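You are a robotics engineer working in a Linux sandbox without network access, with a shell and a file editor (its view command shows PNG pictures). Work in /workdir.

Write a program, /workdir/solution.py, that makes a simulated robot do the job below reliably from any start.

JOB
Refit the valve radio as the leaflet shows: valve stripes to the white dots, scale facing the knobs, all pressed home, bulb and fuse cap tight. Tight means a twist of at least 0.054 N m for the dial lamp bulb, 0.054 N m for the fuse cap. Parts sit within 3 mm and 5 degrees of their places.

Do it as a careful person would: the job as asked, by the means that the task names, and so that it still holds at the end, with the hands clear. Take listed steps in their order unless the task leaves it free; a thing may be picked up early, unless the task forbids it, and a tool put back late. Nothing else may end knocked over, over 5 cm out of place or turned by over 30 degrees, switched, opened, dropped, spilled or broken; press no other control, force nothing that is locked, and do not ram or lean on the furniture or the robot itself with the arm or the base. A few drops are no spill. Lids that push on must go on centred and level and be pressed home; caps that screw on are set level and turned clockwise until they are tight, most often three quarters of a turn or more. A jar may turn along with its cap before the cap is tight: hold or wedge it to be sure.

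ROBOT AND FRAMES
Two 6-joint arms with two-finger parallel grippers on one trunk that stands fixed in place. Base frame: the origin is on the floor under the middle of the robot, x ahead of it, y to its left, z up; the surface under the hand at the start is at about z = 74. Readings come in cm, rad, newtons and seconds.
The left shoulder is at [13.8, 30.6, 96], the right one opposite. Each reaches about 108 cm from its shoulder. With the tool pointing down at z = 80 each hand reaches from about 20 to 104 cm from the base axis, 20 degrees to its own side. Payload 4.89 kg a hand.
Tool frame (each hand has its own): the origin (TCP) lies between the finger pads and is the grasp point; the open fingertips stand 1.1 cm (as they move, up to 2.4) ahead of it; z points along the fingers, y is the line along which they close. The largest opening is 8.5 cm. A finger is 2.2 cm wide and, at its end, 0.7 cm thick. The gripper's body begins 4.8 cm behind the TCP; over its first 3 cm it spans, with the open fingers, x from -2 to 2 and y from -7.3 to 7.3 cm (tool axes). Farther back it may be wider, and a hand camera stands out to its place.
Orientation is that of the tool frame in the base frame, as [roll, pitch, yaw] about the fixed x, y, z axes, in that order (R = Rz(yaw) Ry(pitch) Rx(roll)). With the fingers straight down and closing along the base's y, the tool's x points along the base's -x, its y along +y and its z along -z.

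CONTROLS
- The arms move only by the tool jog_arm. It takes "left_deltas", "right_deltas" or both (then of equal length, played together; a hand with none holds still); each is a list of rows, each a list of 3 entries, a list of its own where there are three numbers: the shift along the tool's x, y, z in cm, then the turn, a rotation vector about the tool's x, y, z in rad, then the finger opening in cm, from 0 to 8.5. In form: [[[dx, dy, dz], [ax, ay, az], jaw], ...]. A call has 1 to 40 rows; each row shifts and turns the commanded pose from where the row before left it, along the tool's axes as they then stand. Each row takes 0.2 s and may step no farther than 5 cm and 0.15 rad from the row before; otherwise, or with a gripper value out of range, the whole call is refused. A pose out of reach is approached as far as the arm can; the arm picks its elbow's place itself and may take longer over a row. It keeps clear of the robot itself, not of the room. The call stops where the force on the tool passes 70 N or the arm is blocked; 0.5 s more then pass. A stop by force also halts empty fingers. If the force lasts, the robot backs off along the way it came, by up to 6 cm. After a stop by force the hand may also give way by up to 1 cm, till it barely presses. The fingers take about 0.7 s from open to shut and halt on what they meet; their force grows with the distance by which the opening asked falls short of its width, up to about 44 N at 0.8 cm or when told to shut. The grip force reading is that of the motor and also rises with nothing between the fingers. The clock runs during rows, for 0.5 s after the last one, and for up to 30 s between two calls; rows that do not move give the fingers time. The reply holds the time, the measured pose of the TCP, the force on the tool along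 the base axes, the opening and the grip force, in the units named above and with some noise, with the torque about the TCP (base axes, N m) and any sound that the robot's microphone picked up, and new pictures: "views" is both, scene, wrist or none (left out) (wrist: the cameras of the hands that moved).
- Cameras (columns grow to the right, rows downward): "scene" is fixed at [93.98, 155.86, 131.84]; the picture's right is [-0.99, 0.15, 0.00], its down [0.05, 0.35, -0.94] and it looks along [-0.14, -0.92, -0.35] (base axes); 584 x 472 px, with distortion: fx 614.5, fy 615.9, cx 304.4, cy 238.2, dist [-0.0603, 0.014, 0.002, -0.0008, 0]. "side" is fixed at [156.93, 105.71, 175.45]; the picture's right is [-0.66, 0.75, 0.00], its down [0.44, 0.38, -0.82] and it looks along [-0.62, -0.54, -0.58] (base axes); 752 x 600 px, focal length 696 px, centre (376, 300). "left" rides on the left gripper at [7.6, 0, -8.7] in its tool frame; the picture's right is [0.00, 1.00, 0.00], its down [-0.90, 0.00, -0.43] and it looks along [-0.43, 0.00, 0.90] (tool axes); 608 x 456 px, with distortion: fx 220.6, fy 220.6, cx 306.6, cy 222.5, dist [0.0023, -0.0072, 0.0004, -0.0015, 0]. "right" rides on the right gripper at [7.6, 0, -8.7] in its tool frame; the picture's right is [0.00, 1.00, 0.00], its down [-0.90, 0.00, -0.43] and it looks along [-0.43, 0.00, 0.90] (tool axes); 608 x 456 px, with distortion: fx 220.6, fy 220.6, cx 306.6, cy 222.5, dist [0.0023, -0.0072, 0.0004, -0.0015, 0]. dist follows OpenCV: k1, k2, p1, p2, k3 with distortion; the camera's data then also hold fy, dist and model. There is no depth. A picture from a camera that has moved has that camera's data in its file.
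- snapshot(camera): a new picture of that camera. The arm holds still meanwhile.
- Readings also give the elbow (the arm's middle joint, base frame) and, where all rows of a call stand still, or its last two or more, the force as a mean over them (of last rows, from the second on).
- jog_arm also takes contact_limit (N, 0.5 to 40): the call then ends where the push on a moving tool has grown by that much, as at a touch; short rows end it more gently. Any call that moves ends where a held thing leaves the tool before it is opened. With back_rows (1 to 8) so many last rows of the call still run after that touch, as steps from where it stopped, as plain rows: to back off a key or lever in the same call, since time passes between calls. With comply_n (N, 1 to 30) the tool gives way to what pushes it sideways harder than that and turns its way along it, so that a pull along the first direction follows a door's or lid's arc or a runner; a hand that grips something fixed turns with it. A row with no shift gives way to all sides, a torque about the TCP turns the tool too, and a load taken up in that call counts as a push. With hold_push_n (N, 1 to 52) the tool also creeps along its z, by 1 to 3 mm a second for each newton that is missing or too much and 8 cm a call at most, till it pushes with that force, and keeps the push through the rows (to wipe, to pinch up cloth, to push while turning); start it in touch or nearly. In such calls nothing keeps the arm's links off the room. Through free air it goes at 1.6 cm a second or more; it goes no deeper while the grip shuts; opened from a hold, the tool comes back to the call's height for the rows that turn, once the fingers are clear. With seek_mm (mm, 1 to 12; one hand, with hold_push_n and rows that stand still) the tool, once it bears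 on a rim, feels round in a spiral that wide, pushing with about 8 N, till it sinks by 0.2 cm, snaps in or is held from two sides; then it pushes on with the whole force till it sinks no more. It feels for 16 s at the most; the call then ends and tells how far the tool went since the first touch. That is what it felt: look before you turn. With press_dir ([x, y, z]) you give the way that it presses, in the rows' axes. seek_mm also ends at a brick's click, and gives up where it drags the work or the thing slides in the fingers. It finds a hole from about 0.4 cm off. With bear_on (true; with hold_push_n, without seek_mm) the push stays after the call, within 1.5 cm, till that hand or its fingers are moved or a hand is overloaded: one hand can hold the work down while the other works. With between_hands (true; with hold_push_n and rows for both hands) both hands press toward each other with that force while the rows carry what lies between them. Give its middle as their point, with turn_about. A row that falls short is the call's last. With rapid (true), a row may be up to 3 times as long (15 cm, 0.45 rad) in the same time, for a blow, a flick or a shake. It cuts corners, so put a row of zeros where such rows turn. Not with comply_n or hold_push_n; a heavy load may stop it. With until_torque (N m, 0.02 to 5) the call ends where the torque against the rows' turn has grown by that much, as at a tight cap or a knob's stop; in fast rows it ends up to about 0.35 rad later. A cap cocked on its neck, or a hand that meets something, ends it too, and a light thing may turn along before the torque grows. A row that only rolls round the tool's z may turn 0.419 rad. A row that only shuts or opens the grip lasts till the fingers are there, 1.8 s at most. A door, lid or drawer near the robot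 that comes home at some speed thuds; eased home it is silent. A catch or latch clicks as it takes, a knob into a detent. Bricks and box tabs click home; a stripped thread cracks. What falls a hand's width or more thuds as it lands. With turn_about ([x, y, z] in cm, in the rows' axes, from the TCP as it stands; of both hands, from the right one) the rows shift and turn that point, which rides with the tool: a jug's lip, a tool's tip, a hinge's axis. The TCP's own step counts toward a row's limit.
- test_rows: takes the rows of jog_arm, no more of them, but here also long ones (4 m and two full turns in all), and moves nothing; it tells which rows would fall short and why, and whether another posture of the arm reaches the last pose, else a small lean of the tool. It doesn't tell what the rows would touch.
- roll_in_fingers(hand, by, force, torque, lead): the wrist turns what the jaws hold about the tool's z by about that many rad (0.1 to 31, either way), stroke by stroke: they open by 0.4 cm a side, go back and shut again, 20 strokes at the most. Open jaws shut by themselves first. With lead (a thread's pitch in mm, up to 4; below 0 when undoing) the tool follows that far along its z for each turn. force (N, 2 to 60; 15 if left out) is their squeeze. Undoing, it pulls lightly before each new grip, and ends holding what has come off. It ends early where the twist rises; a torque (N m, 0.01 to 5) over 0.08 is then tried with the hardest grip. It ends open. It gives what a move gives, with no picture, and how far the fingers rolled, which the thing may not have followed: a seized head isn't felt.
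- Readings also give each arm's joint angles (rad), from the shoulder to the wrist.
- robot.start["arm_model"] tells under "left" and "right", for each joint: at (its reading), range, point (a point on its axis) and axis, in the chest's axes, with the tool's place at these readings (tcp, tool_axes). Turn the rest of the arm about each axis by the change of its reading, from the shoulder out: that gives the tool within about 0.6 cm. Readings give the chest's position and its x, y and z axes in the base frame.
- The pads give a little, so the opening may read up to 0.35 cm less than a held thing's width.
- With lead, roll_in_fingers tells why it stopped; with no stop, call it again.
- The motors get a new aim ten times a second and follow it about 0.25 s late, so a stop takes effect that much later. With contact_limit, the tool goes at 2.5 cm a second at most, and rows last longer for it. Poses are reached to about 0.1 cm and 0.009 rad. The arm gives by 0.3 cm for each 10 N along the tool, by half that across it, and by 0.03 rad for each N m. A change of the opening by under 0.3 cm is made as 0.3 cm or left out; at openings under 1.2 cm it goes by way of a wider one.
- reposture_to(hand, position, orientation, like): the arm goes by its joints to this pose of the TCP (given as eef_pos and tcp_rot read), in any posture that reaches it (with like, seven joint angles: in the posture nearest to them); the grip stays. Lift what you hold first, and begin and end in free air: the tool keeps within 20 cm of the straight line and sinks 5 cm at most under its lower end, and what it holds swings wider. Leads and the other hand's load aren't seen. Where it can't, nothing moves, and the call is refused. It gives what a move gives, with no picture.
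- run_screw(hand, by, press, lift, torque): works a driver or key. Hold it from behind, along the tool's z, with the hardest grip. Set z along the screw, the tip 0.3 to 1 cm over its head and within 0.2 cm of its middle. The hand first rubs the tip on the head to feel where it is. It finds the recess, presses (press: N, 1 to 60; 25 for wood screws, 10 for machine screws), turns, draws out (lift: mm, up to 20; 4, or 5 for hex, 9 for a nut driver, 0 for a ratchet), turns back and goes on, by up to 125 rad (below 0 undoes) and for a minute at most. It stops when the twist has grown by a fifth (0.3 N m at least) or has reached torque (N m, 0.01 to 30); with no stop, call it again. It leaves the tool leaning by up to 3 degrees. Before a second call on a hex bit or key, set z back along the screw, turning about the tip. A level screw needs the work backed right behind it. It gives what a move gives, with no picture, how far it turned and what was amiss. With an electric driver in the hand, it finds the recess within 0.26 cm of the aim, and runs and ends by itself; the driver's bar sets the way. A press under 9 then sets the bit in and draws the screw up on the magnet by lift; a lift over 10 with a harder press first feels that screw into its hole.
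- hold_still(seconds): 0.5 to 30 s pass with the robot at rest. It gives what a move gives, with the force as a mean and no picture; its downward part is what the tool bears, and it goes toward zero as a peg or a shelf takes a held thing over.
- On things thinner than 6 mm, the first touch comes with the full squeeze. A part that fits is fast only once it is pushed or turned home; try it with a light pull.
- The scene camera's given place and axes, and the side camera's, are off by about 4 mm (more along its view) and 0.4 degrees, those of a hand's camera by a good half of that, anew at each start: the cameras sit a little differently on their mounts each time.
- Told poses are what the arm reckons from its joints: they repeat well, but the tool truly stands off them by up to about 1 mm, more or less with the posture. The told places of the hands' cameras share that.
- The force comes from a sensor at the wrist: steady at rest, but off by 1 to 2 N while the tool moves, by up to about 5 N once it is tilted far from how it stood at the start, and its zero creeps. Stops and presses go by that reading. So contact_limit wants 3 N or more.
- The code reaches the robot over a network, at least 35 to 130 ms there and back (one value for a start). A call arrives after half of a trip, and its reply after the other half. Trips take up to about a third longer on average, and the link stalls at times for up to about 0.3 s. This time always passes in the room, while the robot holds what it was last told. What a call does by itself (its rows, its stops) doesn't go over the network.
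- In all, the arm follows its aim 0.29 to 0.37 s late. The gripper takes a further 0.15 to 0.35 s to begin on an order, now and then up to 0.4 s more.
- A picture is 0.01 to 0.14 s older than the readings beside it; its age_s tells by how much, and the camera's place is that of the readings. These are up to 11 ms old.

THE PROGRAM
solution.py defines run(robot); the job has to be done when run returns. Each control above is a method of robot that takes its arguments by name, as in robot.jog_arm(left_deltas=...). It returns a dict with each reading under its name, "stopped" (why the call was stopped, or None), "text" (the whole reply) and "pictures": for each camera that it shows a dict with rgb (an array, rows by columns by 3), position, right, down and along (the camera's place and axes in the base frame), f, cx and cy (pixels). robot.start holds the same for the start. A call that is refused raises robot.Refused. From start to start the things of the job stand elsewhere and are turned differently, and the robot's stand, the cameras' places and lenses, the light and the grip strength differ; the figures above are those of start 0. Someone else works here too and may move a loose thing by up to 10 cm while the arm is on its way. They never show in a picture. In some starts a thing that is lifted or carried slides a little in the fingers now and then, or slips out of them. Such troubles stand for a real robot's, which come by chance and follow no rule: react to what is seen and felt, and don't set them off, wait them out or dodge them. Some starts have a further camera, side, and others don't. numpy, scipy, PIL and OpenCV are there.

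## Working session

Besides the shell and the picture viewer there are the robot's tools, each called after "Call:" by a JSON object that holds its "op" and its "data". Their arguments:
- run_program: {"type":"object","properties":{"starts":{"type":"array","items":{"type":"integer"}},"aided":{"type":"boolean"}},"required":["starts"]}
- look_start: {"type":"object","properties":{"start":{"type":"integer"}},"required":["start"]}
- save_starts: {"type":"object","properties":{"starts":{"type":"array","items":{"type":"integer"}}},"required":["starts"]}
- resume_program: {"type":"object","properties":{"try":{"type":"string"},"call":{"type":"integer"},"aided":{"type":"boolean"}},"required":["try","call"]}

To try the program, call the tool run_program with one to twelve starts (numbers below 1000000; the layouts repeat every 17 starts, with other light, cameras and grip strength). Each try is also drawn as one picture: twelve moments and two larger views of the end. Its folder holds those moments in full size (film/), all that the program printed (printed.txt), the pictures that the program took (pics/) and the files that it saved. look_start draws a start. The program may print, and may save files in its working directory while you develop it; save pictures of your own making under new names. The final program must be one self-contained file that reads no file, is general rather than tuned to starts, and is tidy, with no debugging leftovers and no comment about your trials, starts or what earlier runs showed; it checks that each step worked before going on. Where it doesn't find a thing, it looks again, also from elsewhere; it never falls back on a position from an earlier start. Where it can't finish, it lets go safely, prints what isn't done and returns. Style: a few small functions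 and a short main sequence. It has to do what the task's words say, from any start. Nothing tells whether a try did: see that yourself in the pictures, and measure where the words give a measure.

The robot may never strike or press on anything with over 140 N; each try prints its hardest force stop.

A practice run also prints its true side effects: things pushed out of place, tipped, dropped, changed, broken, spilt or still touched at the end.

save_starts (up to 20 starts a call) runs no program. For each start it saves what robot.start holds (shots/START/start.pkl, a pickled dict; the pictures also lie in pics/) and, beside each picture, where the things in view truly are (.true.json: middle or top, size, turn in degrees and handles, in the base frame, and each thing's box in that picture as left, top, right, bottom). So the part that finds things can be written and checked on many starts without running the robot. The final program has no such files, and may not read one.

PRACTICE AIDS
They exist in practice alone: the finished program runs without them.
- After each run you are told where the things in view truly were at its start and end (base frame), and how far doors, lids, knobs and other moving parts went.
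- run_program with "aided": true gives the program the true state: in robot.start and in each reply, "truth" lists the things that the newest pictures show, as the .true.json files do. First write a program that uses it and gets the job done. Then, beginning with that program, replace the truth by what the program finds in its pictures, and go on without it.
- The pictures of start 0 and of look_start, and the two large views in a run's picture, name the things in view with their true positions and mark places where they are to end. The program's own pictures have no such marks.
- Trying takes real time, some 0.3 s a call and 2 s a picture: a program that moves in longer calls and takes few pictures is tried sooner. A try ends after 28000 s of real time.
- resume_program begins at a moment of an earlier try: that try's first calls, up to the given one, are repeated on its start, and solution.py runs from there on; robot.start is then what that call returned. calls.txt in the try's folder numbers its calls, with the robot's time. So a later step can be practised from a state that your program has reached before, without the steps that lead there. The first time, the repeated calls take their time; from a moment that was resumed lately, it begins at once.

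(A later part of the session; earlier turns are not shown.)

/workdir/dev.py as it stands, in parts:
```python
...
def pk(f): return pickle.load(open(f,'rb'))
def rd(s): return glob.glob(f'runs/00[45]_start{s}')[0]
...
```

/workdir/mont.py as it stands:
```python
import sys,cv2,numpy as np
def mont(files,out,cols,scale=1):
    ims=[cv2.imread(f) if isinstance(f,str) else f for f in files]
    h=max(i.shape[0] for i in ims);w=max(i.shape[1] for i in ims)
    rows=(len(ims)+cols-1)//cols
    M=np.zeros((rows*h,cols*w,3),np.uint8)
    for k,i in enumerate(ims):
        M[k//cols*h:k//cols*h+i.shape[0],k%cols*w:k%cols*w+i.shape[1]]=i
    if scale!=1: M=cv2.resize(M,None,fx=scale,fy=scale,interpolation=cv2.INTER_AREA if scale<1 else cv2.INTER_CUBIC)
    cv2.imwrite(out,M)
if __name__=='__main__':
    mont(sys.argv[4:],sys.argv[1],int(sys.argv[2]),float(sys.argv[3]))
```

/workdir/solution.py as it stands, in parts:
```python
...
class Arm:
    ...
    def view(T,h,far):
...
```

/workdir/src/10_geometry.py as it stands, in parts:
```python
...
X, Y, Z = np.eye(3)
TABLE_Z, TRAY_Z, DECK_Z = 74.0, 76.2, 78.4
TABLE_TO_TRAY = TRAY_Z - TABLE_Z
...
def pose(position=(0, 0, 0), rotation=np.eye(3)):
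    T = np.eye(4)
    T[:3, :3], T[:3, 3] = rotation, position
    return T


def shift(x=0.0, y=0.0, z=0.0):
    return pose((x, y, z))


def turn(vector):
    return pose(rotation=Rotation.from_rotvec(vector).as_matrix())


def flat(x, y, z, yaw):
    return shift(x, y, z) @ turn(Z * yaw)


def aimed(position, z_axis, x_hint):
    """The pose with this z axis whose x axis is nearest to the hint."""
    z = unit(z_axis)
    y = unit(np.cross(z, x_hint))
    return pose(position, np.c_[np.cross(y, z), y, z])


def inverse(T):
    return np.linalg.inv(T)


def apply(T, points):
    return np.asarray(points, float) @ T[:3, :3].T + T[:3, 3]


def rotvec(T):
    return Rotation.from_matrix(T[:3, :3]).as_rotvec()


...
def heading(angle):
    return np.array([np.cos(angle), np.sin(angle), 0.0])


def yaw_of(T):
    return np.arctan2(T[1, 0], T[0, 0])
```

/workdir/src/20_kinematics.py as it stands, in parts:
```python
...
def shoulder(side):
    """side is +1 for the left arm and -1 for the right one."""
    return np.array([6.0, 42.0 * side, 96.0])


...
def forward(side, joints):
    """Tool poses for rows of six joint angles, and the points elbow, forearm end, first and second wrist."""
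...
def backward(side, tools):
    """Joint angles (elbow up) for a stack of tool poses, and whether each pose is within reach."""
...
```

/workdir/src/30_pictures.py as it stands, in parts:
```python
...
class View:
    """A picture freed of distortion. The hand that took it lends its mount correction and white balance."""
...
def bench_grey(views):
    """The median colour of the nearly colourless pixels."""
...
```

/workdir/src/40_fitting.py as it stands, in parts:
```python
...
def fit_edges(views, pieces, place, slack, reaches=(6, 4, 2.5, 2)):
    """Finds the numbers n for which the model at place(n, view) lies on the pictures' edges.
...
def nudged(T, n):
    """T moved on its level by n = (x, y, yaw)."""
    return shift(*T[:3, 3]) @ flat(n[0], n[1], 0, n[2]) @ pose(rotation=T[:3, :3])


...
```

```bash
cd /workdir && python -c "
from dev import *
for t in pk(rd(12)+'/truth.pkl'): print(t)
"; cat runs/005_start12/calls.txt | head -5; ls runs/005_start12 v; cat shots/12/pics/*scene*.true.json | head -50
```

```text
{'name': 'radio chassis', 'centre': [73.4, 28.5, 78.8], 'size': [35.0, 22.5, 9.6], 'yaw': -135.0, 'tilt': 0, 'foot_top_z': [74.0, 83.6]}
{'name': 'mains fuse', 'centre': [41.6, 16.6, 76.4], 'size': [0.6, 0.6, 3.2], 'yaw': -132.0, 'tilt': 0, 'foot_top_z': [74.8, 78.0]}
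{'name': 'tuning scale', 'centre': [41.2, 8.7, 81.2], 'size': [19.8, 0.4, 10.0], 'yaw': 138.0, 'tilt': 0, 'foot_top_z': [76.2, 86.2]}
{'name': 'rectifier valve', 'centre': [102.2, 40.1, 75.5], 'size': [3.0, 3.0, 9.1], 'yaw': -172.0, 'tilt': 90, 'foot_top_z': [74.0, 77.0]}
{'name': 'output valve', 'centre': [107.4, 53.1, 75.5], 'size': [3.0, 3.0, 8.5], 'yaw': -45.0, 'tilt': 90, 'foot_top_z': [74.0, 77.0]}
{'name': 'detector valve', 'centre': [82.9, 52.8, 78.7], 'size': [2.9, 2.9, 7.3], 'yaw': 164.0, 'tilt': 0, 'foot_top_z': [75.1, 82.4]}
{'name': 'amplifier valve', 'centre': [97.2, 34.7, 75.4], 'size': [2.9, 2.9, 7.3], 'yaw': 26.0, 'tilt': 92, 'foot_top_z': [73.6, 77.2]}
{'name': 'mixer valve', 'centre': [72.3, 57.0, 75.4], 'size': [2.9, 2.9, 7.3], 'yaw': -141.0, 'tilt': 92, 'foot_top_z': [73.6, 77.2]}
{'name': 'square coil can', 'centre': [73.3, 49.0, 75.5], 'size': [3.0, 3.0, 6.9], 'yaw': 46.0, 'tilt': 90, 'foot_top_z': [74.0, 77.0]}
{'name': 'square coil can', 'centre': [76.7, 66.0, 75.5], 'size': [3.0, 3.0, 6.9], 'yaw': -137.0, 'tilt': 90, 'foot_top_z': [74.0, 77.0]}
{'name': 'smoothing capacitor', 'centre': [87.7, 57.3, 78.6], 'size': [3.1, 3.1, 7.1], 'yaw': -45.0, 'tilt': 0, 'foot_top_z': [75.1, 82.2]}
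{'name': 'voltage plug', 'centre': [92.3, 61.6, 76.8], 'size': [2.0, 2.8, 3.5], 'yaw': -72.0, 'tilt': 0, 'foot_top_z': [75.1, 78.6]}
{'name': 'telescopic aerial', 'centre': [102.7, 51.1, 80.1], 'size': [1.6, 1.6, 10.1], 'yaw': -45.0, 'tilt': 0, 'foot_top_z': [75.1, 85.2]}
{'name': 'round screening can', 'centre': [57.4, 9.6, 79.5], 'size': [4.0, 4.0, 6.7], 'yaw': -132.0, 'tilt': 0, 'foot_top_z': [76.2, 82.9]}
{'name': 'round screening can', 'centre': [53.2, 4.9, 79.5], 'size': [4.0, 4.0, 6.7], 'yaw': -132.0, 'tilt': 0, 'foot_top_z': [76.2, 82.9]}
{'name': 'control knob', 'centre': [52.7, 13.4, 77.1], 'size': [3.0, 3.0, 1.8], 'yaw': -132.0, 'tilt': 0, 'foot_top_z': [76.2, 78.0]}
1 2.9 s jog_arm
2 4.0 s jog_arm
3 6.8 s jog_arm
4 7.7 s jog_arm
5 7.8 s snapshot
runs/005_start12:
calls.txt
film
film.png
pics
printed.txt
s00.pkl
s00.png
s01.pkl
s01.png
s02.pkl
s02.png
s03.pkl
s03.png
s04.pkl
s04.png
s05.pkl
s05.png
s06.pkl
s06.png
s07.pkl
s07.png
s08.pkl
s08.png
s09.pkl
s09.png
s10.pkl
s10.png
s11.pkl
s11.png
s12.pkl
s12.png
s13.pkl
s13.png
s14.pkl
s14.png
s15.pkl
s15.png
s16.pkl
s16.png
s17.pkl
s17.png
s18.pkl
s18.png
s19.pkl
s19.png
s20.pkl
s20.png
s21.pkl
s21.png
s22.pkl
s22.png
s23.pkl
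s23.png
solution.py
truth.pkl

v:
a.png
b.png
c.png
{"time_s": 0.0, "things": [{"name": "radio chassis", "centre": [73.4, 28.5, 78.8], "size": [35.0, 22.5, 9.6], "yaw": -135.0, "tilt": 0, "foot_top_z": [74.0, 83.6], "box": [218, 210, 383, 343]}, {"name": "mains fuse", "centre": [41.6, 16.6, 76.4], "size": [0.6, 0.6, 3.2], "yaw": -132.0, "tilt": 0, "foot_top_z": [74.8, 78.0]}, {"name": "tuning scale", "centre": [41.2, 8.7, 81.2], "size": [19.8, 0.4, 10.0], "yaw": 138.0, "tilt": 0, "foot_top_z": [76.2, 86.2], "box": [369, 175, 444, 224]}, {"name": "rectifier valve", "centre": [102.2, 40.1, 75.5], "size": [3.0, 3.0, 9.1], "yaw": -172.0, "tilt": 90, "foot_top_z": [74.0, 77.0], "box": [157, 317, 202, 340]}, {"name": "output valve", "centre": [107.4, 53.1, 75.5], "size": [3.0, 3.0, 8.5], "yaw": -45.0, "tilt": 90, "foot_top_z": [74.0, 77.0], "box": [130, 369, 171, 400]}, {"name": "detector valve", "centre": [82.9, 52.8, 78.7], "size": [2.9, 2.9, 7.3], "yaw": 164.0, "tilt": 0, "foot_top_z": [75.1, 82.4], "box": [278, 330, 295, 362]}, {"name": "amplifier valve", "centre": [97.2, 34.7, 75.4], "size": [2.9, 2.9, 7.3], "yaw": 26.0, "tilt": 92, "foot_top_z": [73.6, 77.2], "box": [193, 295, 213, 321]}, {"name": "mixer valve", "centre": [72.3, 57.0, 75.4], "size": [2.9, 2.9, 7.3], "yaw": -141.0, "tilt": 92, "foot_top_z": [73.6, 77.2], "box": [332, 352, 367, 382]}, {"name": "square coil can", "centre": [73.3, 49.0, 75.5], "size": [3.0, 3.0, 6.9], "yaw": 46.0, "tilt": 90, "foot_top_z": [74.0, 77.0], "box": [319, 319, 346, 352]}, {"name": "square coil can", "centre": [76.7, 66.0, 75.5], "size": [3.0, 3.0, 6.9], "yaw": -137.0, "tilt": 90, "foot_top_z": [74.0, 77.0], "box": [322, 393, 355, 435]}, {"name": "smoothing capacitor", "centre": [87.7, 57.3, 78.6], "size": [3.1, 3.1, 7.1], "yaw": -45.0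, "tilt": 0, "foot_top_z": [75.1, 82.2], "box": [254, 350, 274, 386]}, {"name": "voltage plug", "centre": [92.3, 61.6, 76.8], "size": [2.0, 2.8, 3.5], "yaw": -72.0, "tilt": 0, "foot_top_z": [75.1, 78.6], "box": [231, 389, 252, 411]}, {"name": "telescopic aerial", "centre": [102.7, 51.1, 80.1], "size": [1.6, 1.6, 10.1], "yaw": -45.0, "tilt": 0, "foot_top_z": [75.1, 85.2], "box": [166, 329, 181, 370]}, {"name": "round screening can", "centre": [57.4, 9.6, 79.5], "size": [4.0, 4.0, 6.7], "yaw": -132.0, "tilt": 0, "foot_top_z": [76.2, 82.9], "box": [341, 198, 357, 227]}, {"name": "round screening can", "centre": [53.2, 4.9, 79.5], "size": [4.0, 4.0, 6.7], "yaw": -132.0, "tilt": 0, "foot_top_z": [76.2, 82.9], "box": [351, 189, 366, 216]}, {"name": "control knob", "centre": [52.7, 13.4, 77.1], "size": [3.0, 3.0, 1.8], "yaw": -132.0, "tilt": 0, "foot_top_z": [76.2, 78.0], "box": [363, 220, 376, 231]}]}
```

View /workdir/runs/006_start12/pics/000_side.png

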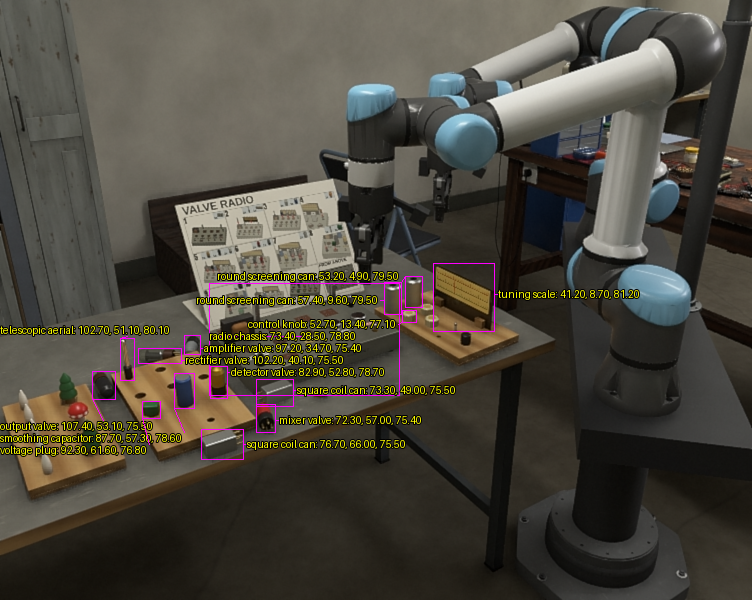

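```bash
cd /workdir && python mont.py v/a.png 2 1 runs/005_start12/s02.png runs/005_start12/s09.png runs/005_start12/s12.png runs/005_start12/s07.png
```

```text
(no output)
```

View /workdir/v/a.png

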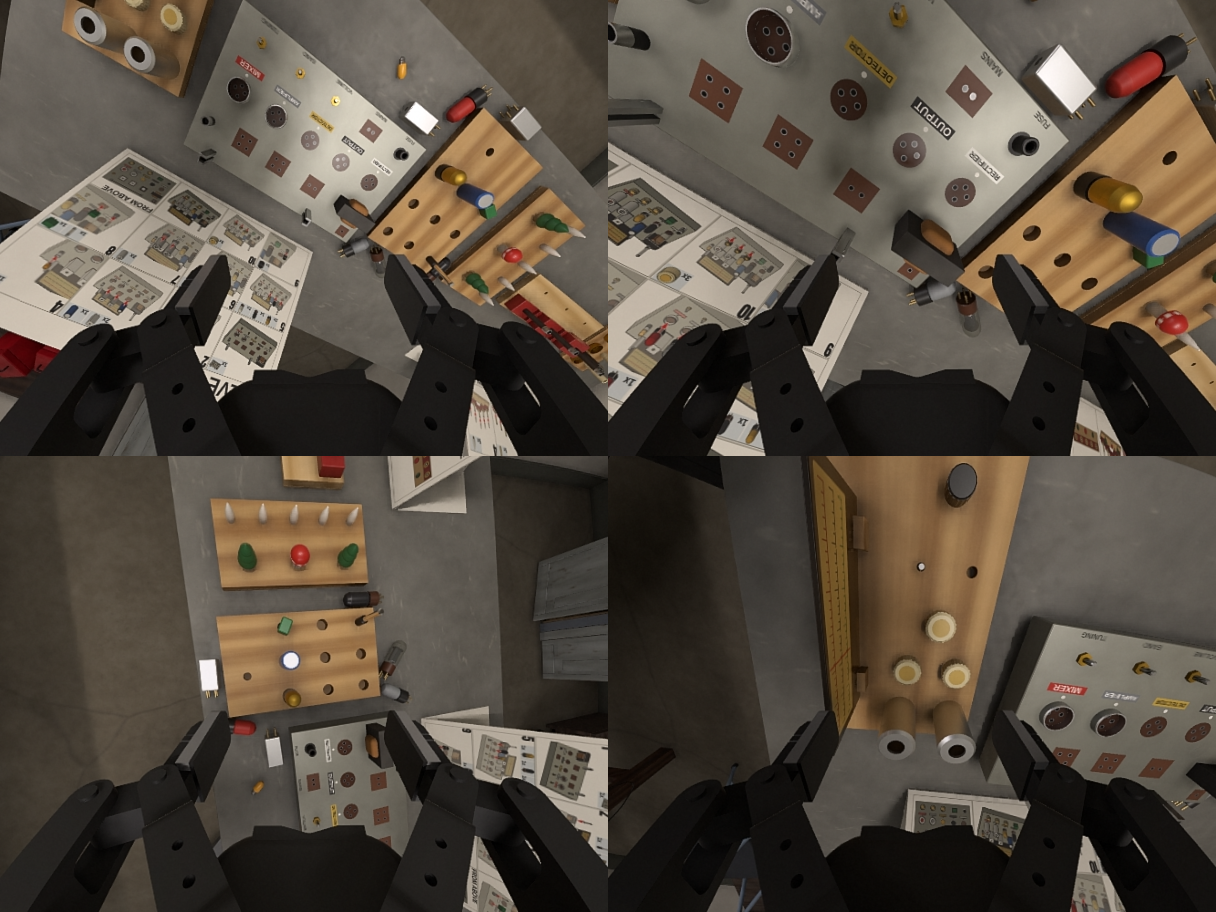

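```bash
cd /workdir && python -c "
from dev import *
sh={'radio chassis':'CH','tuning scale':'SC','rectifier valve':'rec','output valve':'out','detector valve':'det','amplifier valve':'amp','mixer valve':'mix','square coil can':'coil','smoothing capacitor':'cap','voltage plug':'plug','telescopic aerial':'aer'}
for s in range(17):
    T=pk(rd(s)+'/truth.pkl');ch=[t for t in T if 'chassis' in t['name']][0];side=1 if ch['centre'][1]>0 else -1
    o=[]
    for t in T:
        if t['name'] in sh:
            r=np.hypot(t['centre'][0]-6,t['centre'][1]-42*side)
            n=sh[t['name']]
            o.append('%s(%.0f,%.0f,%.0f°)r%.0f'%(n,*t['centre'][:2],t['yaw'],r) if n in('CH','SC') else '%s%s%.0f'%(n,'_' if t['tilt']>45 else '|',r))
    print(s,' '.join(o))
"
```

```text
0 CH(77,25,-135°)r73 SC(49,1,141°)r59 rec_100 out_66 det_55 amp_104 mix_78 coil_99 coil_69 cap_92 plug_81 aer|100
1 CH(73,28,-135°)r69 SC(44,4,119°)r54 rec_103 out_69 det|71 amp_95 mix|98 coil_98 coil_52 cap_67 plug_62 aer|97
2 CH(73,28,-135°)r69 SC(39,8,130°)r47 rec|92 out_64 det_67 amp_88 mix_89 coil|88 coil_76 cap_102 plug_64 aer|97
3 CH(77,32,-135°)r72 SC(47,13,131°)r50 rec_95 out_72 det_83 amp_61 mix_63 coil|93 coil_101 cap_66 plug_77 aer|101
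4 CH(74,29,38°)r69 SC(42,7,139°)r51 rec_98 out_89 det|83 amp_65 mix_101 coil_91 coil_57 cap_67 plug_72 aer|97
5 CH(72,-37,180°)r66 SC(36,-27,89°)r33 rec_101 out_88 det_79 amp_75 mix_89 coil_98 coil_83 cap_70 plug_105 aer|102
6 CH(73,28,-135°)r69 SC(44,7,134°)r52 rec_103 out|93 det_99 amp_97 mix_89 coil_71 coil_75 cap_58 plug_81 aer|97
7 CH(65,35,135°)r59 SC(45,13,129°)r49 rec_98 out_78 det_76 amp_103 mix_65 coil_92 coil_104 cap_71 plug_97 aer|98
8 CH(73,28,-135°)r69 SC(43,4,121°)r53 rec_72 out_62 det|83 amp_102 mix_98 coil_68 coil_92 cap_96 plug_61 aer|97
9 CH(70,-33,94°)r65 SC(35,-30,94°)r31 rec|97 out_105 det_80 amp|97 mix_97 coil_91 coil_82 cap_85 plug_85 aer|103
10 CH(77,25,-135°)r73 SC(52,-5,128°)r65 rec_91 out|96 det_99 amp_96 mix_69 coil_67 coil_81 cap_105 plug_51 aer|100
11 CH(70,24,-58°)r67 SC(46,4,138°)r56 rec_105 out_82 det_88 amp_90 mix_98 coil_100 coil_92 cap_78 plug_67 aer|100
12 CH(73,28,-135°)r69 SC(41,9,138°)r48 rec_96 out_102 det|78 amp_91 mix_68 coil_68 coil_75 cap|83 plug|88 aer|97
13 CH(73,28,-135°)r69 SC(48,-1,143°)r60 rec|92 out_76 det_101 amp_96 mix_106 coil_98 coil_68 cap_61 plug_65 aer|97
14 CH(73,28,-135°)r69 SC(40,8,135°)r48 rec_95 out_97 det_69 amp_76 mix_101 coil_61 coil_66 cap_58 plug_91 aer|97
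15 CH(77,25,-135°)r73 SC(49,5,132°)r57 rec_100 out_65 det_68 amp|89 mix|89 coil_92 coil_68 cap_105 plug_59 aer|98
16 CH(73,28,-135°)r69 SC(42,5,140°)r51 rec_93 out_66 det_72 amp_106 mix_61 coil_74 coil_82 cap_101 plug_52 aer|97
```

```bash
cd /workdir && cat > src/25_hand.py <<'EOF'
# ---------------------------------------------------------------- moving one hand

def between(A, B, step=4.5, angle=0.14):
    """Poses on the straight way from A (left out) to B."""
    distance, turned = gap(A, B)
    count = int(max(1, np.ceil(distance / step), np.ceil(turned / angle)))
    rotation = rotvec(inverse(A) @ B)
    return [pose(A[:3, 3] + (B - A)[:3, 3] * k, (A @ turn(rotation * k))[:3, :3]) for k in np.arange(1, count + 1) / count]


class Hand:
    def __init__(self, robot, name):
        self.robot, self.name, self.side = robot, name, 1 if name == "left" else -1
        self.mount, self.grey = np.eye(4), np.array([115, 110, 100], np.float32)
        self.read(robot.start)
        self.jaw = min(self.opening, 8.5)

    def read(self, reply):
        self.reply, self.stopped = reply, reply.get("stopped")
        reading = lambda key: np.array(reply[f"{self.name}_{key}"], float)
        self.tool = pose(reading("eef_pos"), Rotation.from_euler("xyz", reading("tcp_rot")).as_matrix())
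        self.opening, self.squeeze = float(reading("opening")), float(reading("grasp_force"))
        self.force, self.torque = reading("wrist_force"), reading("torque")

    def play(self, poses, **options):
        """Runs the tool through the poses; tells whether it got through without a stop."""
        steps = [inverse(A) @ B for A, B in zip([self.tool] + poses, poses)]
        rows = [[step[:3, 3].tolist(), rotvec(step).tolist(), float(self.jaw)] for step in steps]
        for first in range(0, len(rows), 40):
            self.read(self.robot.jog_arm(**{f"{self.name}_deltas": rows[first:first + 40]}, **options))
            if self.stopped:
                return False
        return True

    def line(self, goal, step=4.5, rest=0, **options):
        return self.play(between(self.tool, goal, step) + [goal] * rest, **options)

    def settle(self, goal):
        """Takes out what is left of the way to the goal."""
        for _ in range(3):
            distance, angle = gap(self.tool, goal)
            if distance < 0.025 and angle < 0.003:
                break
            self.line(goal, rest=1)

    def grip(self, jaw):
        self.jaw = float(np.clip(jaw, 0, 8.5))
        self.play([self.tool])

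    def rest(self, seconds=0.5):
        self.read(self.robot.hold_still(seconds=seconds))

    def look(self):
        picture = self.robot.snapshot(camera=self.name)["pictures"][self.name]
        return View(picture, self, self.tool, self.opening)


EOF
cat > xlib.py <<'EOF'
# experiment helpers
import pickle,time
np.set_printoptions(precision=3,suppress=True,linewidth=220)
def down(p,yaw): return aimed(p,-Z,heading(yaw))
def swing(h,goal,rest=1):
    (a,b),ok=backward(h.side,np.array([h.tool,goal]))
    if not ok[1]: print('UNREACH',goal[:3,3],b);return False
    n=1
    while True:
        P=list(forward(h.side,a+(b-a)*np.arange(n+1)[:,None]/n)[0])
        if all(gap(P[i],P[i+1])[0]<4.5 and gap(P[i],P[i+1])[1]<.14 for i in range(n)):break
        n+=1+n//8
    return h.play(P[1:]+[goal]*rest)
def say(h,tag='',ref=None,text=False):
    p=h.tool[:3,3] if ref is None else apply(inverse(ref),h.tool[:3,3])
    print(tag,'t%.0f'%h.reply['time'],'p',p.round(2),'F',h.force.round(1),'T',h.torque.round(3),'op',h.opening,h.squeeze,h.stopped or '')
    if text: print('   ',[l for l in h.reply['text'].split('\n') if not l.startswith(('left_','right_','chest','time'))])
def snap(h,tag):
    P=h.robot.snapshot(camera=h.name)['pictures'][h.name]
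    P['tp'],P['tR'],P['hand'],P['open']=h.tool[:3,3],h.tool[:3,:3],h.name,h.opening
    pickle.dump(P,open(f'{tag}.pkl','wb'));cv2.imwrite(f'{tag}.png',P['rgb'][:,:,::-1])
    return View(P,h,h.tool,h.opening)
def tru(robot,name,d=None):
    return [t for t in (d or robot.start)['truth'] if name in t['name']]
def calibrate(h,views,deck):
    pieces=SOCKET_MARKS+LABEL_MARKS
    def mount(n): return shift(*n[3:6])@turn(n[6:9])
    def place(n,view): return view.told@inverse(mount(n))@inverse(view.told)@nudged(deck,n)
    h.mount=np.eye(4)
    n,share=fit_edges(views,pieces,place,(1,1,.3,.3,.3,.3,.005,.005,.005),(8,6,4,2.5,2,2))
    h.mount=mount(n);print('calib',n,share)
    return nudged(deck,n)
def setup(robot):
    ch=tru(robot,'chassis')[0]
    nm=['left','right'] if ch['centre'][1]>0 else ['right','left']
    h,o=Hand(robot,nm[0]),Hand(robot,nm[1])
    o.line(pose([30,40*o.side,112],o.tool[:3,:3]))
    deck=flat(*ch['centre'][:2],DECK_Z,np.radians(ch['yaw']))
    r=deck[:3,3]-shoulder(h.side);az=np.arctan2(r[1],r[0])
    V=[]
    for k,a in enumerate((-1.7,0,1.7)):
        g=down(apply(deck,(0,-1,13)),az+np.pi+a)
        swing(h,g,2);V.append(snap(h,f'cal{k}'))
    h.grey=bench_grey(V).astype('f4')
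    deck=calibrate(h,V,deck)
    print('deck',deck[:3,3],np.degrees(yaw_of(deck)),ch)
    return h,deck
EOF
cat > mk.sh <<'EOF'
#!/bin/bash
cat src/[0-8]*.py xlib.py $1 > solution.py
EOF
chmod +x mk.sh
cat > ex2.py <<'EOF'
def run(robot):
    h,deck=setup(robot)
    dy=yaw_of(deck);front=dy-np.pi/2
    # touch deck
    h.grip(0)
    g=down(apply(deck,(6,2,3.4)),front);swing(h,shift(0,0,8)@g);h.line(g,rest=1);say(h,'over')
    h.line(shift(0,0,-2)@g,step=.1,contact_limit=3);say(h,'touch',text=True);h.rest();say(h,'rest')
    h.line(shift(0,0,10)@g)
    t=tru(robot,'capacitor')[0];print(t)
    yaw=np.radians(t['yaw'])
    h.jaw=6
    g=down([*t['centre'][:2],80.5],yaw+np.pi)
    swing(h,shift(0,0,12)@g,2);h.line(shift(0,0,5)@g,rest=1);snap(h,'cap0');h.line(g,step=2,rest=1);h.settle(g);snap(h,'cap1');say(h,'pre')
    h.grip(0);say(h,'grip');snap(h,'cap2')
    h.line(shift(0,0,12)@g,step=2,rest=1);say(h,'lift');snap(h,'cap3')
    g=down(apply(deck,(-4.8,5.2,80.5-75.1)),dy+np.pi)
    swing(h,shift(0,0,9)@g,1);h.line(shift(0,0,.6)@g,step=2,rest=1);h.settle(shift(0,0,.6)@g);snap(h,'cap4');say(h,'hover',deck)
    for k in range(12):
        h.line(shift(0,0,-.2)@h.tool,rest=2);say(h,'step',deck,text=True)
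        if h.force[2]>35:break
    snap(h,'cap5')
    h.grip(6);say(h,'open',deck);h.line(shift(0,0,8)@h.tool,rest=1);snap(h,'cap6')
EOF
./mk.sh ex2.py
```

```text
(no output)
```

Call:
{"op": "run_program", "data": {"starts": [12], "aided": true}}

```text
start 12: the program ran to its end; ended at 71 s after 47 calls; force stops 0; side effects: none; picture: runs/007_start12/film.png
truly, at the start (base frame, cm): radio chassis middle [73.4, 28.5, 78.8], turned -135.0 degrees; mains fuse middle [41.6, 16.6, 76.4], turned -132.0 degrees; tuning scale middle [41.2, 8.7, 81.2], turned 138.0 degrees; rectifier valve middle [102.2, 40.1, 75.5], turned -172.0 degrees; output valve middle [107.4, 53.1, 75.5], turned -45.0 degrees; detector valve middle [82.9, 52.8, 78.7], turned 164.0 degrees; amplifier valve middle [97.2, 34.7, 75.4], turned 26.0 degrees; mixer valve middle [72.3, 57.0, 75.4], turned -141.0 degrees; square coil can middle [73.3, 49.0, 75.5], turned 46.0 degrees; square coil can middle [76.7, 66.0, 75.5], turned -137.0 degrees; smoothing capacitor middle [87.7, 57.3, 78.6], turned -45.0 degrees; voltage plug middle [92.3, 61.6, 76.8], turned -72.0 degrees; telescopic aerial middle [102.7, 51.1, 80.1], turned -45.0 degrees; round screening can middle [57.4, 9.6, 79.5], turned -132.0 degrees; round screening can middle [53.2, 4.9, 79.5], turned -132.0 degrees; control knob middle [52.7, 13.4, 77.1], turned -132.0 degrees
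truly, at the end (base frame, cm): radio chassis middle [73.4, 28.5, 78.8], turned -135.0 degrees; tuning scale middle [41.2, 8.7, 81.2], turned 138.0 degrees; rectifier valve middle [102.2, 40.1, 75.5], turned -172.0 degrees; output valve middle [107.4, 53.1, 75.5], turned -45.0 degrees; detector valve middle [82.9, 52.8, 78.7], turned 164.0 degrees; amplifier valve middle [97.2, 34.7, 75.4], turned 26.0 degrees; mixer valve middle [72.3, 57.0, 75.4], turned -141.0 degrees; square coil can middle [73.3, 49.0, 75.5], turned 46.0 degrees; square coil can middle [76.7, 66.0, 75.5], turned -137.0 degrees; smoothing capacitor middle [81.1, 29.5, 80.2], turned 131.0 degrees; voltage plug middle [92.3, 61.6, 76.8], turned -71.0 degrees; telescopic aerial middle [102.7, 51.1, 80.1], turned -45.0 degrees; round screening can middle [57.4, 9.6, 79.5], turned -132.0 degrees; round screening can middle [53.2, 4.9, 79.5], turned -132.0 degrees; control knob middle [52.7, 13.4, 77.1], turned -132.0 degrees; control knob middle [49.1, 9.3, 77.1], turned -132.0 degrees
 T [-0.1  -0.01 -0.01] op 0.0 35.6 
{'name': 'smoothing capacitor', 'centre': [87.7, 57.3, 78.6], 'size': [3.1, 3.1, 7.1], 'yaw': -45.0, 'tilt': 0, 'foot_top_z': [75.1, 82.2]}
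pre t38 p [87.67 57.35 80.46] F [-0.2  0.2  0.1] T [-0.05  0.   -0.02] op 5.97 0.1 
grip t40 p [87.68 57.35 80.48] F [-0.3  0.4  0.3] T [-0.05 -0.03 -0.02] op 3.07 43.5 
lift t42 p [87.66 57.27 92.55] F [ 0.2  0.  -1.1] T [ 0.    0.02 -0.01] op 3.07 43.4 
hover t51 p [-4.81  5.25  5.95] F [-0.3  0.4 -0.3] T [-0.09 -0.04 -0.02] op 3.07 44.1 
step t52 p [-4.9   5.19  5.77] F [-0.3  0.2 -0.6] T [-0.06 -0.03  0.  ] op 3.07 43.8 
    ["left joints allow a turn about the tool's z of: [0.698, -5.411]"]
step t54 p [-4.9   5.22  5.58] F [-0.1  0.5  0.3] T [-0.11 -0.02 -0.01] op 3.07 43.6 
    ["left joints allow a turn about the tool's z of: [0.698, -5.411]"]
step t55 p [-4.9   5.22  5.58] F [-1.1  0.7  3.8] T [-0.1   0.02 -0.01] op 3.07 43.5 
    ["left joints allow a turn about the tool's z of: [0.698, -5.411]"]
step t56 p [-4.9   5.22  5.58] F [-2.   0.7  7.6] T [-0.1   0.1  -0.02] op 3.07 44.3 
    ["left joints allow a turn about the tool's z of: [0.698, -5.411]"]
step t58 p [-4.91  5.22  5.58] F [-3.   0.9 11.3] T [-0.11  0.14 -0.01] op 3.07 43.5 
    ["left joints allow a turn about the tool's z of: [0.698, -5.411]"]
step t59 p [-4.91  5.22  5.58] F [-3.9  1.  15.5] T [-0.1   0.18 -0.01] op 3.07 44.0 
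    ["left joints allow a turn about the tool's z of: [0.698, -5.411]"]
step t60 p [-4.91  5.22  5.58] F [-5.1  1.1 19.3] T [-0.08  0.21 -0.02] op 3.07 43.8 
    ["left joints allow a turn about the tool's z of: [0.698, -5.411]"]
step t62 p [-4.9   5.21  5.58] F [-3.8  0.4 23.3] T [-0.07  0.17 -0.01] op 3.07 44.0 
    ["left joints allow a turn about the tool's z of: [0.698, -5.411]"]
step t63 p [-4.91  5.22  5.57] F [-6.7  1.4 27.1] T [-0.09  0.31  0.  ] op 3.07 44.1 
    ["left joints allow a turn about the tool's z of: [0.698, -5.411]"]
step t64 p [-4.9   5.22  5.57] F [-5.5  0.7 30.9] T [-0.06  0.28  0.  ] op 3.07 43.6 
    ["left joints allow a turn about the tool's z of: [0.698, -5.411]"]
step t66 p [-4.96  5.23  5.54] F [-6.   2.6 33. ] T [ 0.02  0.2  -0.01] op 3.07 43.7 
    ["left joints allow a turn about the tool's z of: [0.698, -5.411]"]
step t67 p [-5.    5.22  5.5 ] F [-6.1  3.7 36.3] T [-0.03  0.18 -0.01] op 3.07 43.7 
    ["left joints allow a turn about the tool's z of: [0.698, -5.411]"]
open t69 p [-5.07  5.31  5.52] F [-0.5  0.2  0. ] T [-0.05 -0.08 -0.02] op 6.04 0.1
```

```bash
cd /workdir && R=runs/007_start12; head -9 $R/printed.txt; python mont.py v/a.png 2 1 $R/cap0.png $R/cap3.png $R/cap4.png $R/cap6.png
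```

```text
calib [-0.025  0.018 -0.001 -0.071  0.     0.3   -0.004  0.003  0.003] 0.9519953730480046
deck [73.375 28.518 78.4  ] -135.0534580322981 {'name': 'radio chassis', 'centre': [73.4, 28.5, 78.8], 'size': [35.0, 22.5, 9.6], 'yaw': -135.0, 'tilt': 0, 'foot_top_z': [74.0, 83.6]}
over t23 p [70.56 22.88 81.77] F [0.  0.4 0. ] T [-0.05  0.01 -0.01] op 0.0 35.4 
touch t26 p [70.58 22.8  81.  ] F [-0.4  0.6  1.1] T [-0.11 -0.03  0.  ] op 0.0 35.0 stopped in row 11 (left hand): the force on the tool changed by as much as was asked; the commanded pose now lies on the row's line, as far along as the tool got
    ["left joints allow a turn about the tool's z of: [2.269, -3.665]", "stopped in row 11 (left hand): the force on the tool changed by as much as was asked; the commanded pose now lies on the row's line, as far along as the tool got"]
rest t27 p [70.58 22.81 81.  ] F [-0.1  0.6  0.7] T [-0.1  -0.01 -0.01] op 0.0 35.6 
{'name': 'smoothing capacitor', 'centre': [87.7, 57.3, 78.6], 'size': [3.1, 3.1, 7.1], 'yaw': -45.0, 'tilt': 0, 'foot_top_z': [75.1, 82.2]}
pre t38 p [87.67 57.35 80.46] F [-0.2  0.2  0.1] T [-0.05  0.   -0.02] op 5.97 0.1 
grip t40 p [87.68 57.35 80.48] F [-0.3  0.4  0.3] T [-0.05 -0.03 -0.02] op 3.07 43.5 
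```

View /workdir/v/a.png

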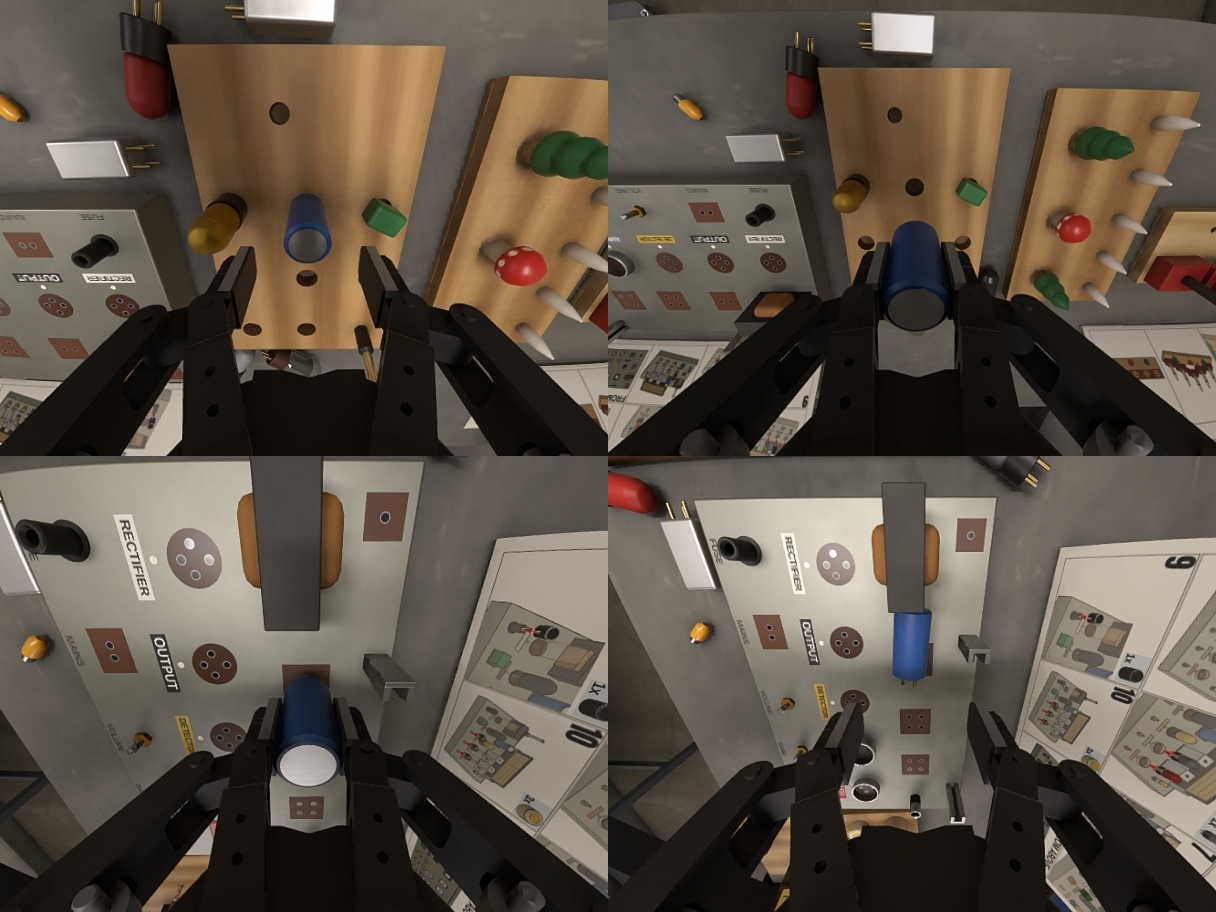

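```bash
cd /workdir && sed -i 's/76.2, 78.4/76.2, 78.6/' src/10_geometry.py && cat >> xlib.py <<'EOF'
def rel(h,ref,yaw0=0):
    T=inverse(ref)@h.tool
    return T[:3,3].round(2)
def probe(h,g,deck,depth=1.0,lim=6,tag=''):
    "g = tool pose with the pins just on the surface"
    h.line(shift(0,0,.4)@g,step=2,rest=1);h.settle(shift(0,0,.4)@g)
    h.line(shift(0,0,-depth)@g,step=.1,contact_limit=lim);h.rest()
    print(tag,'sunk',(h.tool[:3,3]-g[:3,3])@deck[:3,:3],'F',(h.force@deck[:3,:3]).round(1),'Tz',h.torque[2], 'stop' if h.stopped else '')
EOF
cat > ex2.py <<'EOF'
def run(robot):
    h,deck=setup(robot)
    dy=yaw_of(deck);front=dy-np.pi/2
    t=tru(robot,'capacitor')[0]
    yaw=np.radians(t['yaw'])
    h.jaw=6
    g=down([*t['centre'][:2],80.5],yaw+np.pi)
    swing(h,shift(0,0,12)@g,2);h.line(g,step=2,rest=1);h.settle(g)
    h.grip(0)
    h.line(shift(0,0,12)@g,step=2,rest=1)
    G=lambda x,y,a:down(apply(deck,(-4.8+x,5.2+y,80.48-75.1)),front+np.radians(a))
    swing(h,shift(0,0,9)@G(0,0,0),1)
    for x,y,a in [(0,0,0),(.1,0,0),(-.1,0,0),(.2,0,0),(-.2,0,0),(.3,0,0),(-.3,0,0),(0,.1,0),(0,-.1,0),(0,.2,0),(0,-.2,0),(0,.3,0),(0,-.3,0),(0,0,10),(0,0,-10),(0,0,20),(0,0,30)]:
        probe(h,G(x,y,a),deck,tag=str((x,y,a)))
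        h.line(shift(0,0,1.5)@h.tool,step=.5)
    h.line(shift(0,0,.3)@G(0,0,0),rest=1);h.settle(shift(0,0,.3)@G(0,0,0))
    for k in range(18):
        h.line(shift(0,0,-.2)@h.tool,rest=2);say(h,'step',deck)
        if h.force[2]>35:break
    snap(h,'cap5')
    h.grip(6);say(h,'open',deck);h.line(shift(0,0,8)@h.tool,rest=1);snap(h,'cap6')
EOF
./mk.sh ex2.py
```

```text
(no output)
```

Call:
{"op": "run_program", "data": {"starts": [12], "aided": true}}

```text
start 12: the program ran to its end; ended at 228 s after 160 calls; force stops 0; side effects: none; picture: runs/008_start12/film.png
truly, at the start (base frame, cm): radio chassis middle [73.4, 28.5, 78.8], turned -135.0 degrees; mains fuse middle [41.6, 16.6, 76.4], turned -132.0 degrees; tuning scale middle [41.2, 8.7, 81.2], turned 138.0 degrees; rectifier valve middle [102.2, 40.1, 75.5], turned -172.0 degrees; output valve middle [107.4, 53.1, 75.5], turned -45.0 degrees; detector valve middle [82.9, 52.8, 78.7], turned 164.0 degrees; amplifier valve middle [97.2, 34.7, 75.4], turned 26.0 degrees; mixer valve middle [72.3, 57.0, 75.4], turned -141.0 degrees; square coil can middle [73.3, 49.0, 75.5], turned 46.0 degrees; square coil can middle [76.7, 66.0, 75.5], turned -137.0 degrees; smoothing capacitor middle [87.7, 57.3, 78.6], turned -45.0 degrees; voltage plug middle [92.3, 61.6, 76.8], turned -72.0 degrees; telescopic aerial middle [102.7, 51.1, 80.1], turned -45.0 degrees; round screening can middle [57.4, 9.6, 79.5], turned -132.0 degrees; round screening can middle [53.2, 4.9, 79.5], turned -132.0 degrees; control knob middle [52.7, 13.4, 77.1], turned -132.0 degrees
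truly, at the end (base frame, cm): radio chassis middle [73.4, 28.5, 78.8], turned -135.0 degrees; tuning scale middle [41.2, 8.7, 81.2], turned 138.0 degrees; rectifier valve middle [102.2, 40.1, 75.5], turned -172.0 degrees; output valve middle [107.4, 53.1, 75.5], turned -45.0 degrees; detector valve middle [82.9, 52.8, 78.7], turned 164.0 degrees; amplifier valve middle [97.2, 34.7, 75.4], turned 26.0 degrees; mixer valve middle [72.3, 57.0, 75.4], turned -141.0 degrees; square coil can middle [73.3, 49.0, 75.5], turned 46.0 degrees; square coil can middle [76.7, 66.0, 75.5], turned -137.0 degrees; smoothing capacitor middle [80.4, 28.2, 80.9], turned -45.0 degrees; voltage plug middle [92.3, 61.6, 76.8], turned -71.0 degrees; telescopic aerial middle [102.7, 51.1, 80.1], turned -45.0 degrees; round screening can middle [57.4, 9.6, 79.5], turned -132.0 degrees; round screening can middle [53.2, 4.9, 79.5], turned -132.0 degrees; control knob middle [52.7, 13.4, 77.1], turned -132.0 degrees; control knob middle [49.1, 9.3, 77.1], turned -132.0 degrees
3 ] F [-0.3 -0.1  0.7] Tz 0.0 
(0.3, 0, 0) sunk [-0.166 -0.035 -0.37 ] F [-3.5 -1.9 -0.1] Tz -0.02 
(-0.3, 0, 0) sunk [ 0.052 -0.021 -0.04 ] F [-0.2 -0.2 -0.3] Tz 0.01 
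(0, 0.1, 0) sunk [-0.021 -0.022 -0.07 ] F [ 0.9 -2.2  0.5] Tz 0.0 
(0, -0.1, 0) sunk [ 0.028  0.044 -0.36 ] F [1.6 1.5 1.2] Tz 0.01 
(0, 0.2, 0) sunk [-0.014  0.041 -0.02 ] F [-0.4 -0.3  0. ] Tz 0.0 
(0, -0.2, 0) sunk [-0.007  0.01  -0.09 ] F [0.1 0.8 0.5] Tz 0.0 
(0, 0.3, 0) sunk [ 0.056  0.04  -0.03 ] F [-0.4 -0.3  0.2] Tz 0.0 
(0, -0.3, 0) sunk [-0.035  0.011 -0.03 ] F [0.3 0.1 0. ] Tz 0.0 
(0, 0, 10) sunk [ 0.035  0.036 -0.1  ] F [ 0.4 -2.2  1.5] Tz -0.02 
(0, 0, -10) sunk [-0.    -0.014 -0.09 ] F [-0.1 -2.3  0.4] Tz 0.01 
(0, 0, 20) sunk [ 0.028  0.043 -0.01 ] F [-0.4  0.4  0.1] Tz 0.0 
(0, 0, 30) sunk [ 0.056  0.057 -0.02 ] F [-0.8 -0.4  0.5] Tz -0.02 
step t202 p [-4.86  5.19  5.47] F [ 0.3  0.2 -1.1] T [-0.04  0.03  0.  ] op 3.07 43.8 
step t203 p [-4.85  5.19  5.28] F [-0.6 -0.5  0. ] T [-0.02  0.01  0.01] op 3.07 43.7 
step t204 p [-4.79  5.18  5.17] F [-2.  -0.8  2.4] T [-0.1   0.18 -0.01] op 3.07 43.8 
step t206 p [-4.79  5.21  5.03] F [-4.4 -1.1  5. ] T [-0.12  0.27 -0.02] op 3.07 43.7 
step t207 p [-4.79  5.22  4.95] F [-4.4  0.7  5.9] T [-0.07  0.22 -0.02] op 3.07 44.1 
step t208 p [-4.78  5.19  4.69] F [-3.9  0.1  5.1] T [-0.03  0.2  -0.04] op 3.07 43.7 
step t210 p [-4.79  5.19  4.64] F [-5.4 -1.4  8.7] T [-0.09  0.25 -0.04] op 3.07 43.9 
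step t211 p [-4.79  5.18  4.6 ] F [-6.1 -1.4 11.4] T [-0.08  0.29 -0.04] op 3.07 43.8 
step t212 p [-4.79  5.21  4.53] F [-6.7 -1.2 13.9] T [-0.12  0.36 -0.04] op 3.07 43.8 
step t214 p [-4.8   5.2   4.45] F [-6.8  0.6 16.3] T [-0.02  0.33 -0.03] op 3.07 43.6 
step t215 p [-4.78  5.17  4.04] F [-6.9 -1.1 11.8] T [-0.14  0.18 -0.03] op 3.07 43.7 
step t216 p [-4.77  5.17  4.04] F [-8.1 -1.1 16.6] T [-0.06  0.17 -0.02] op 3.07 43.5 
step t218 p [-4.77  5.17  4.04] F [-9.5 -1.1 20.4] T [-0.05  0.2  -0.02] op 3.07 44.0 
step t219 p [-4.77  5.17  4.04] F [-10.3  -0.8  24.4] T [-0.09  0.28 -0.02] op 3.07 43.6 
step t220 p [-4.77  5.17  4.04] F [-11.7  -0.8  28.5] T [-0.06  0.27 -0.03] op 3.07 43.8 
step t222 p [-4.77  5.17  4.03] F [-12.8  -0.5  32.4] T [-0.09  0.28 -0.03] op 3.07 43.8 
step t223 p [-4.77  5.17  4.03] F [-13.4  -0.6  34.3] T [-0.05  0.3  -0.03] op 3.07 44.1 
step t224 p [-4.76  5.21  3.85] F [-9.8 -1.4 33.9] T [-0.14  0.27 -0.01] op 3.07 44.0 
open t227 p [-4.75  5.21  3.85] F [ 0.2  0.5 -0.5] T [-0.07  0.03 -0.01] op 6.04 0.0
```

```bash
cd /workdir && R=runs/008_start12; head -9 $R/printed.txt; python mont.py v/a.png 2 1 $R/cap5.png $R/cap6.png; sed -n 20,30p $R/calls.txt
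```

```text
calib [-0.021  0.024 -0.    -0.052  0.121  0.112 -0.003  0.003  0.002] 0.9582850521436849
deck [73.379 28.524 78.6  ] -135.00472762512717 {'name': 'radio chassis', 'centre': [73.4, 28.5, 78.8], 'size': [35.0, 22.5, 9.6], 'yaw': -135.0, 'tilt': 0, 'foot_top_z': [74.0, 83.6]}
(0, 0, 0) sunk [ 0.028 -0.028 -0.17 ] F [ 0.6 -2.8 -0.1] Tz -0.02 
(0.1, 0, 0) sunk [ 0.006 -0.007 -0.35 ] F [-2.2 -1.6  0.2] Tz -0.01 
(-0.1, 0, 0) sunk [ 0.05  -0.007 -0.12 ] F [ 2.2 -0.4  0.7] Tz -0.01 
(0.2, 0, 0) sunk [-0.087 -0.042 -0.34 ] F [-2.5 -2.   0.1] Tz 0.0 
(-0.2, 0, 0) sunk [-0.005 -0.007 -0.03 ] F [-0.3 -0.1  0.7] Tz 0.0 
(0.3, 0, 0) sunk [-0.166 -0.035 -0.37 ] F [-3.5 -1.9 -0.1] Tz -0.02 
(-0.3, 0, 0) sunk [ 0.052 -0.021 -0.04 ] F [-0.2 -0.2 -0.3] Tz 0.01 
20 39.9 s jog_arm
21 41.0 s hold_still
22 42.4 s jog_arm
23 43.5 s jog_arm
24 44.6 s jog_arm
25 45.7 s jog_arm
26 46.9 s jog_arm
27 49.9 s jog_arm
28 51.0 s hold_still
29 52.3 s jog_arm
30 53.4 s jog_arm
```

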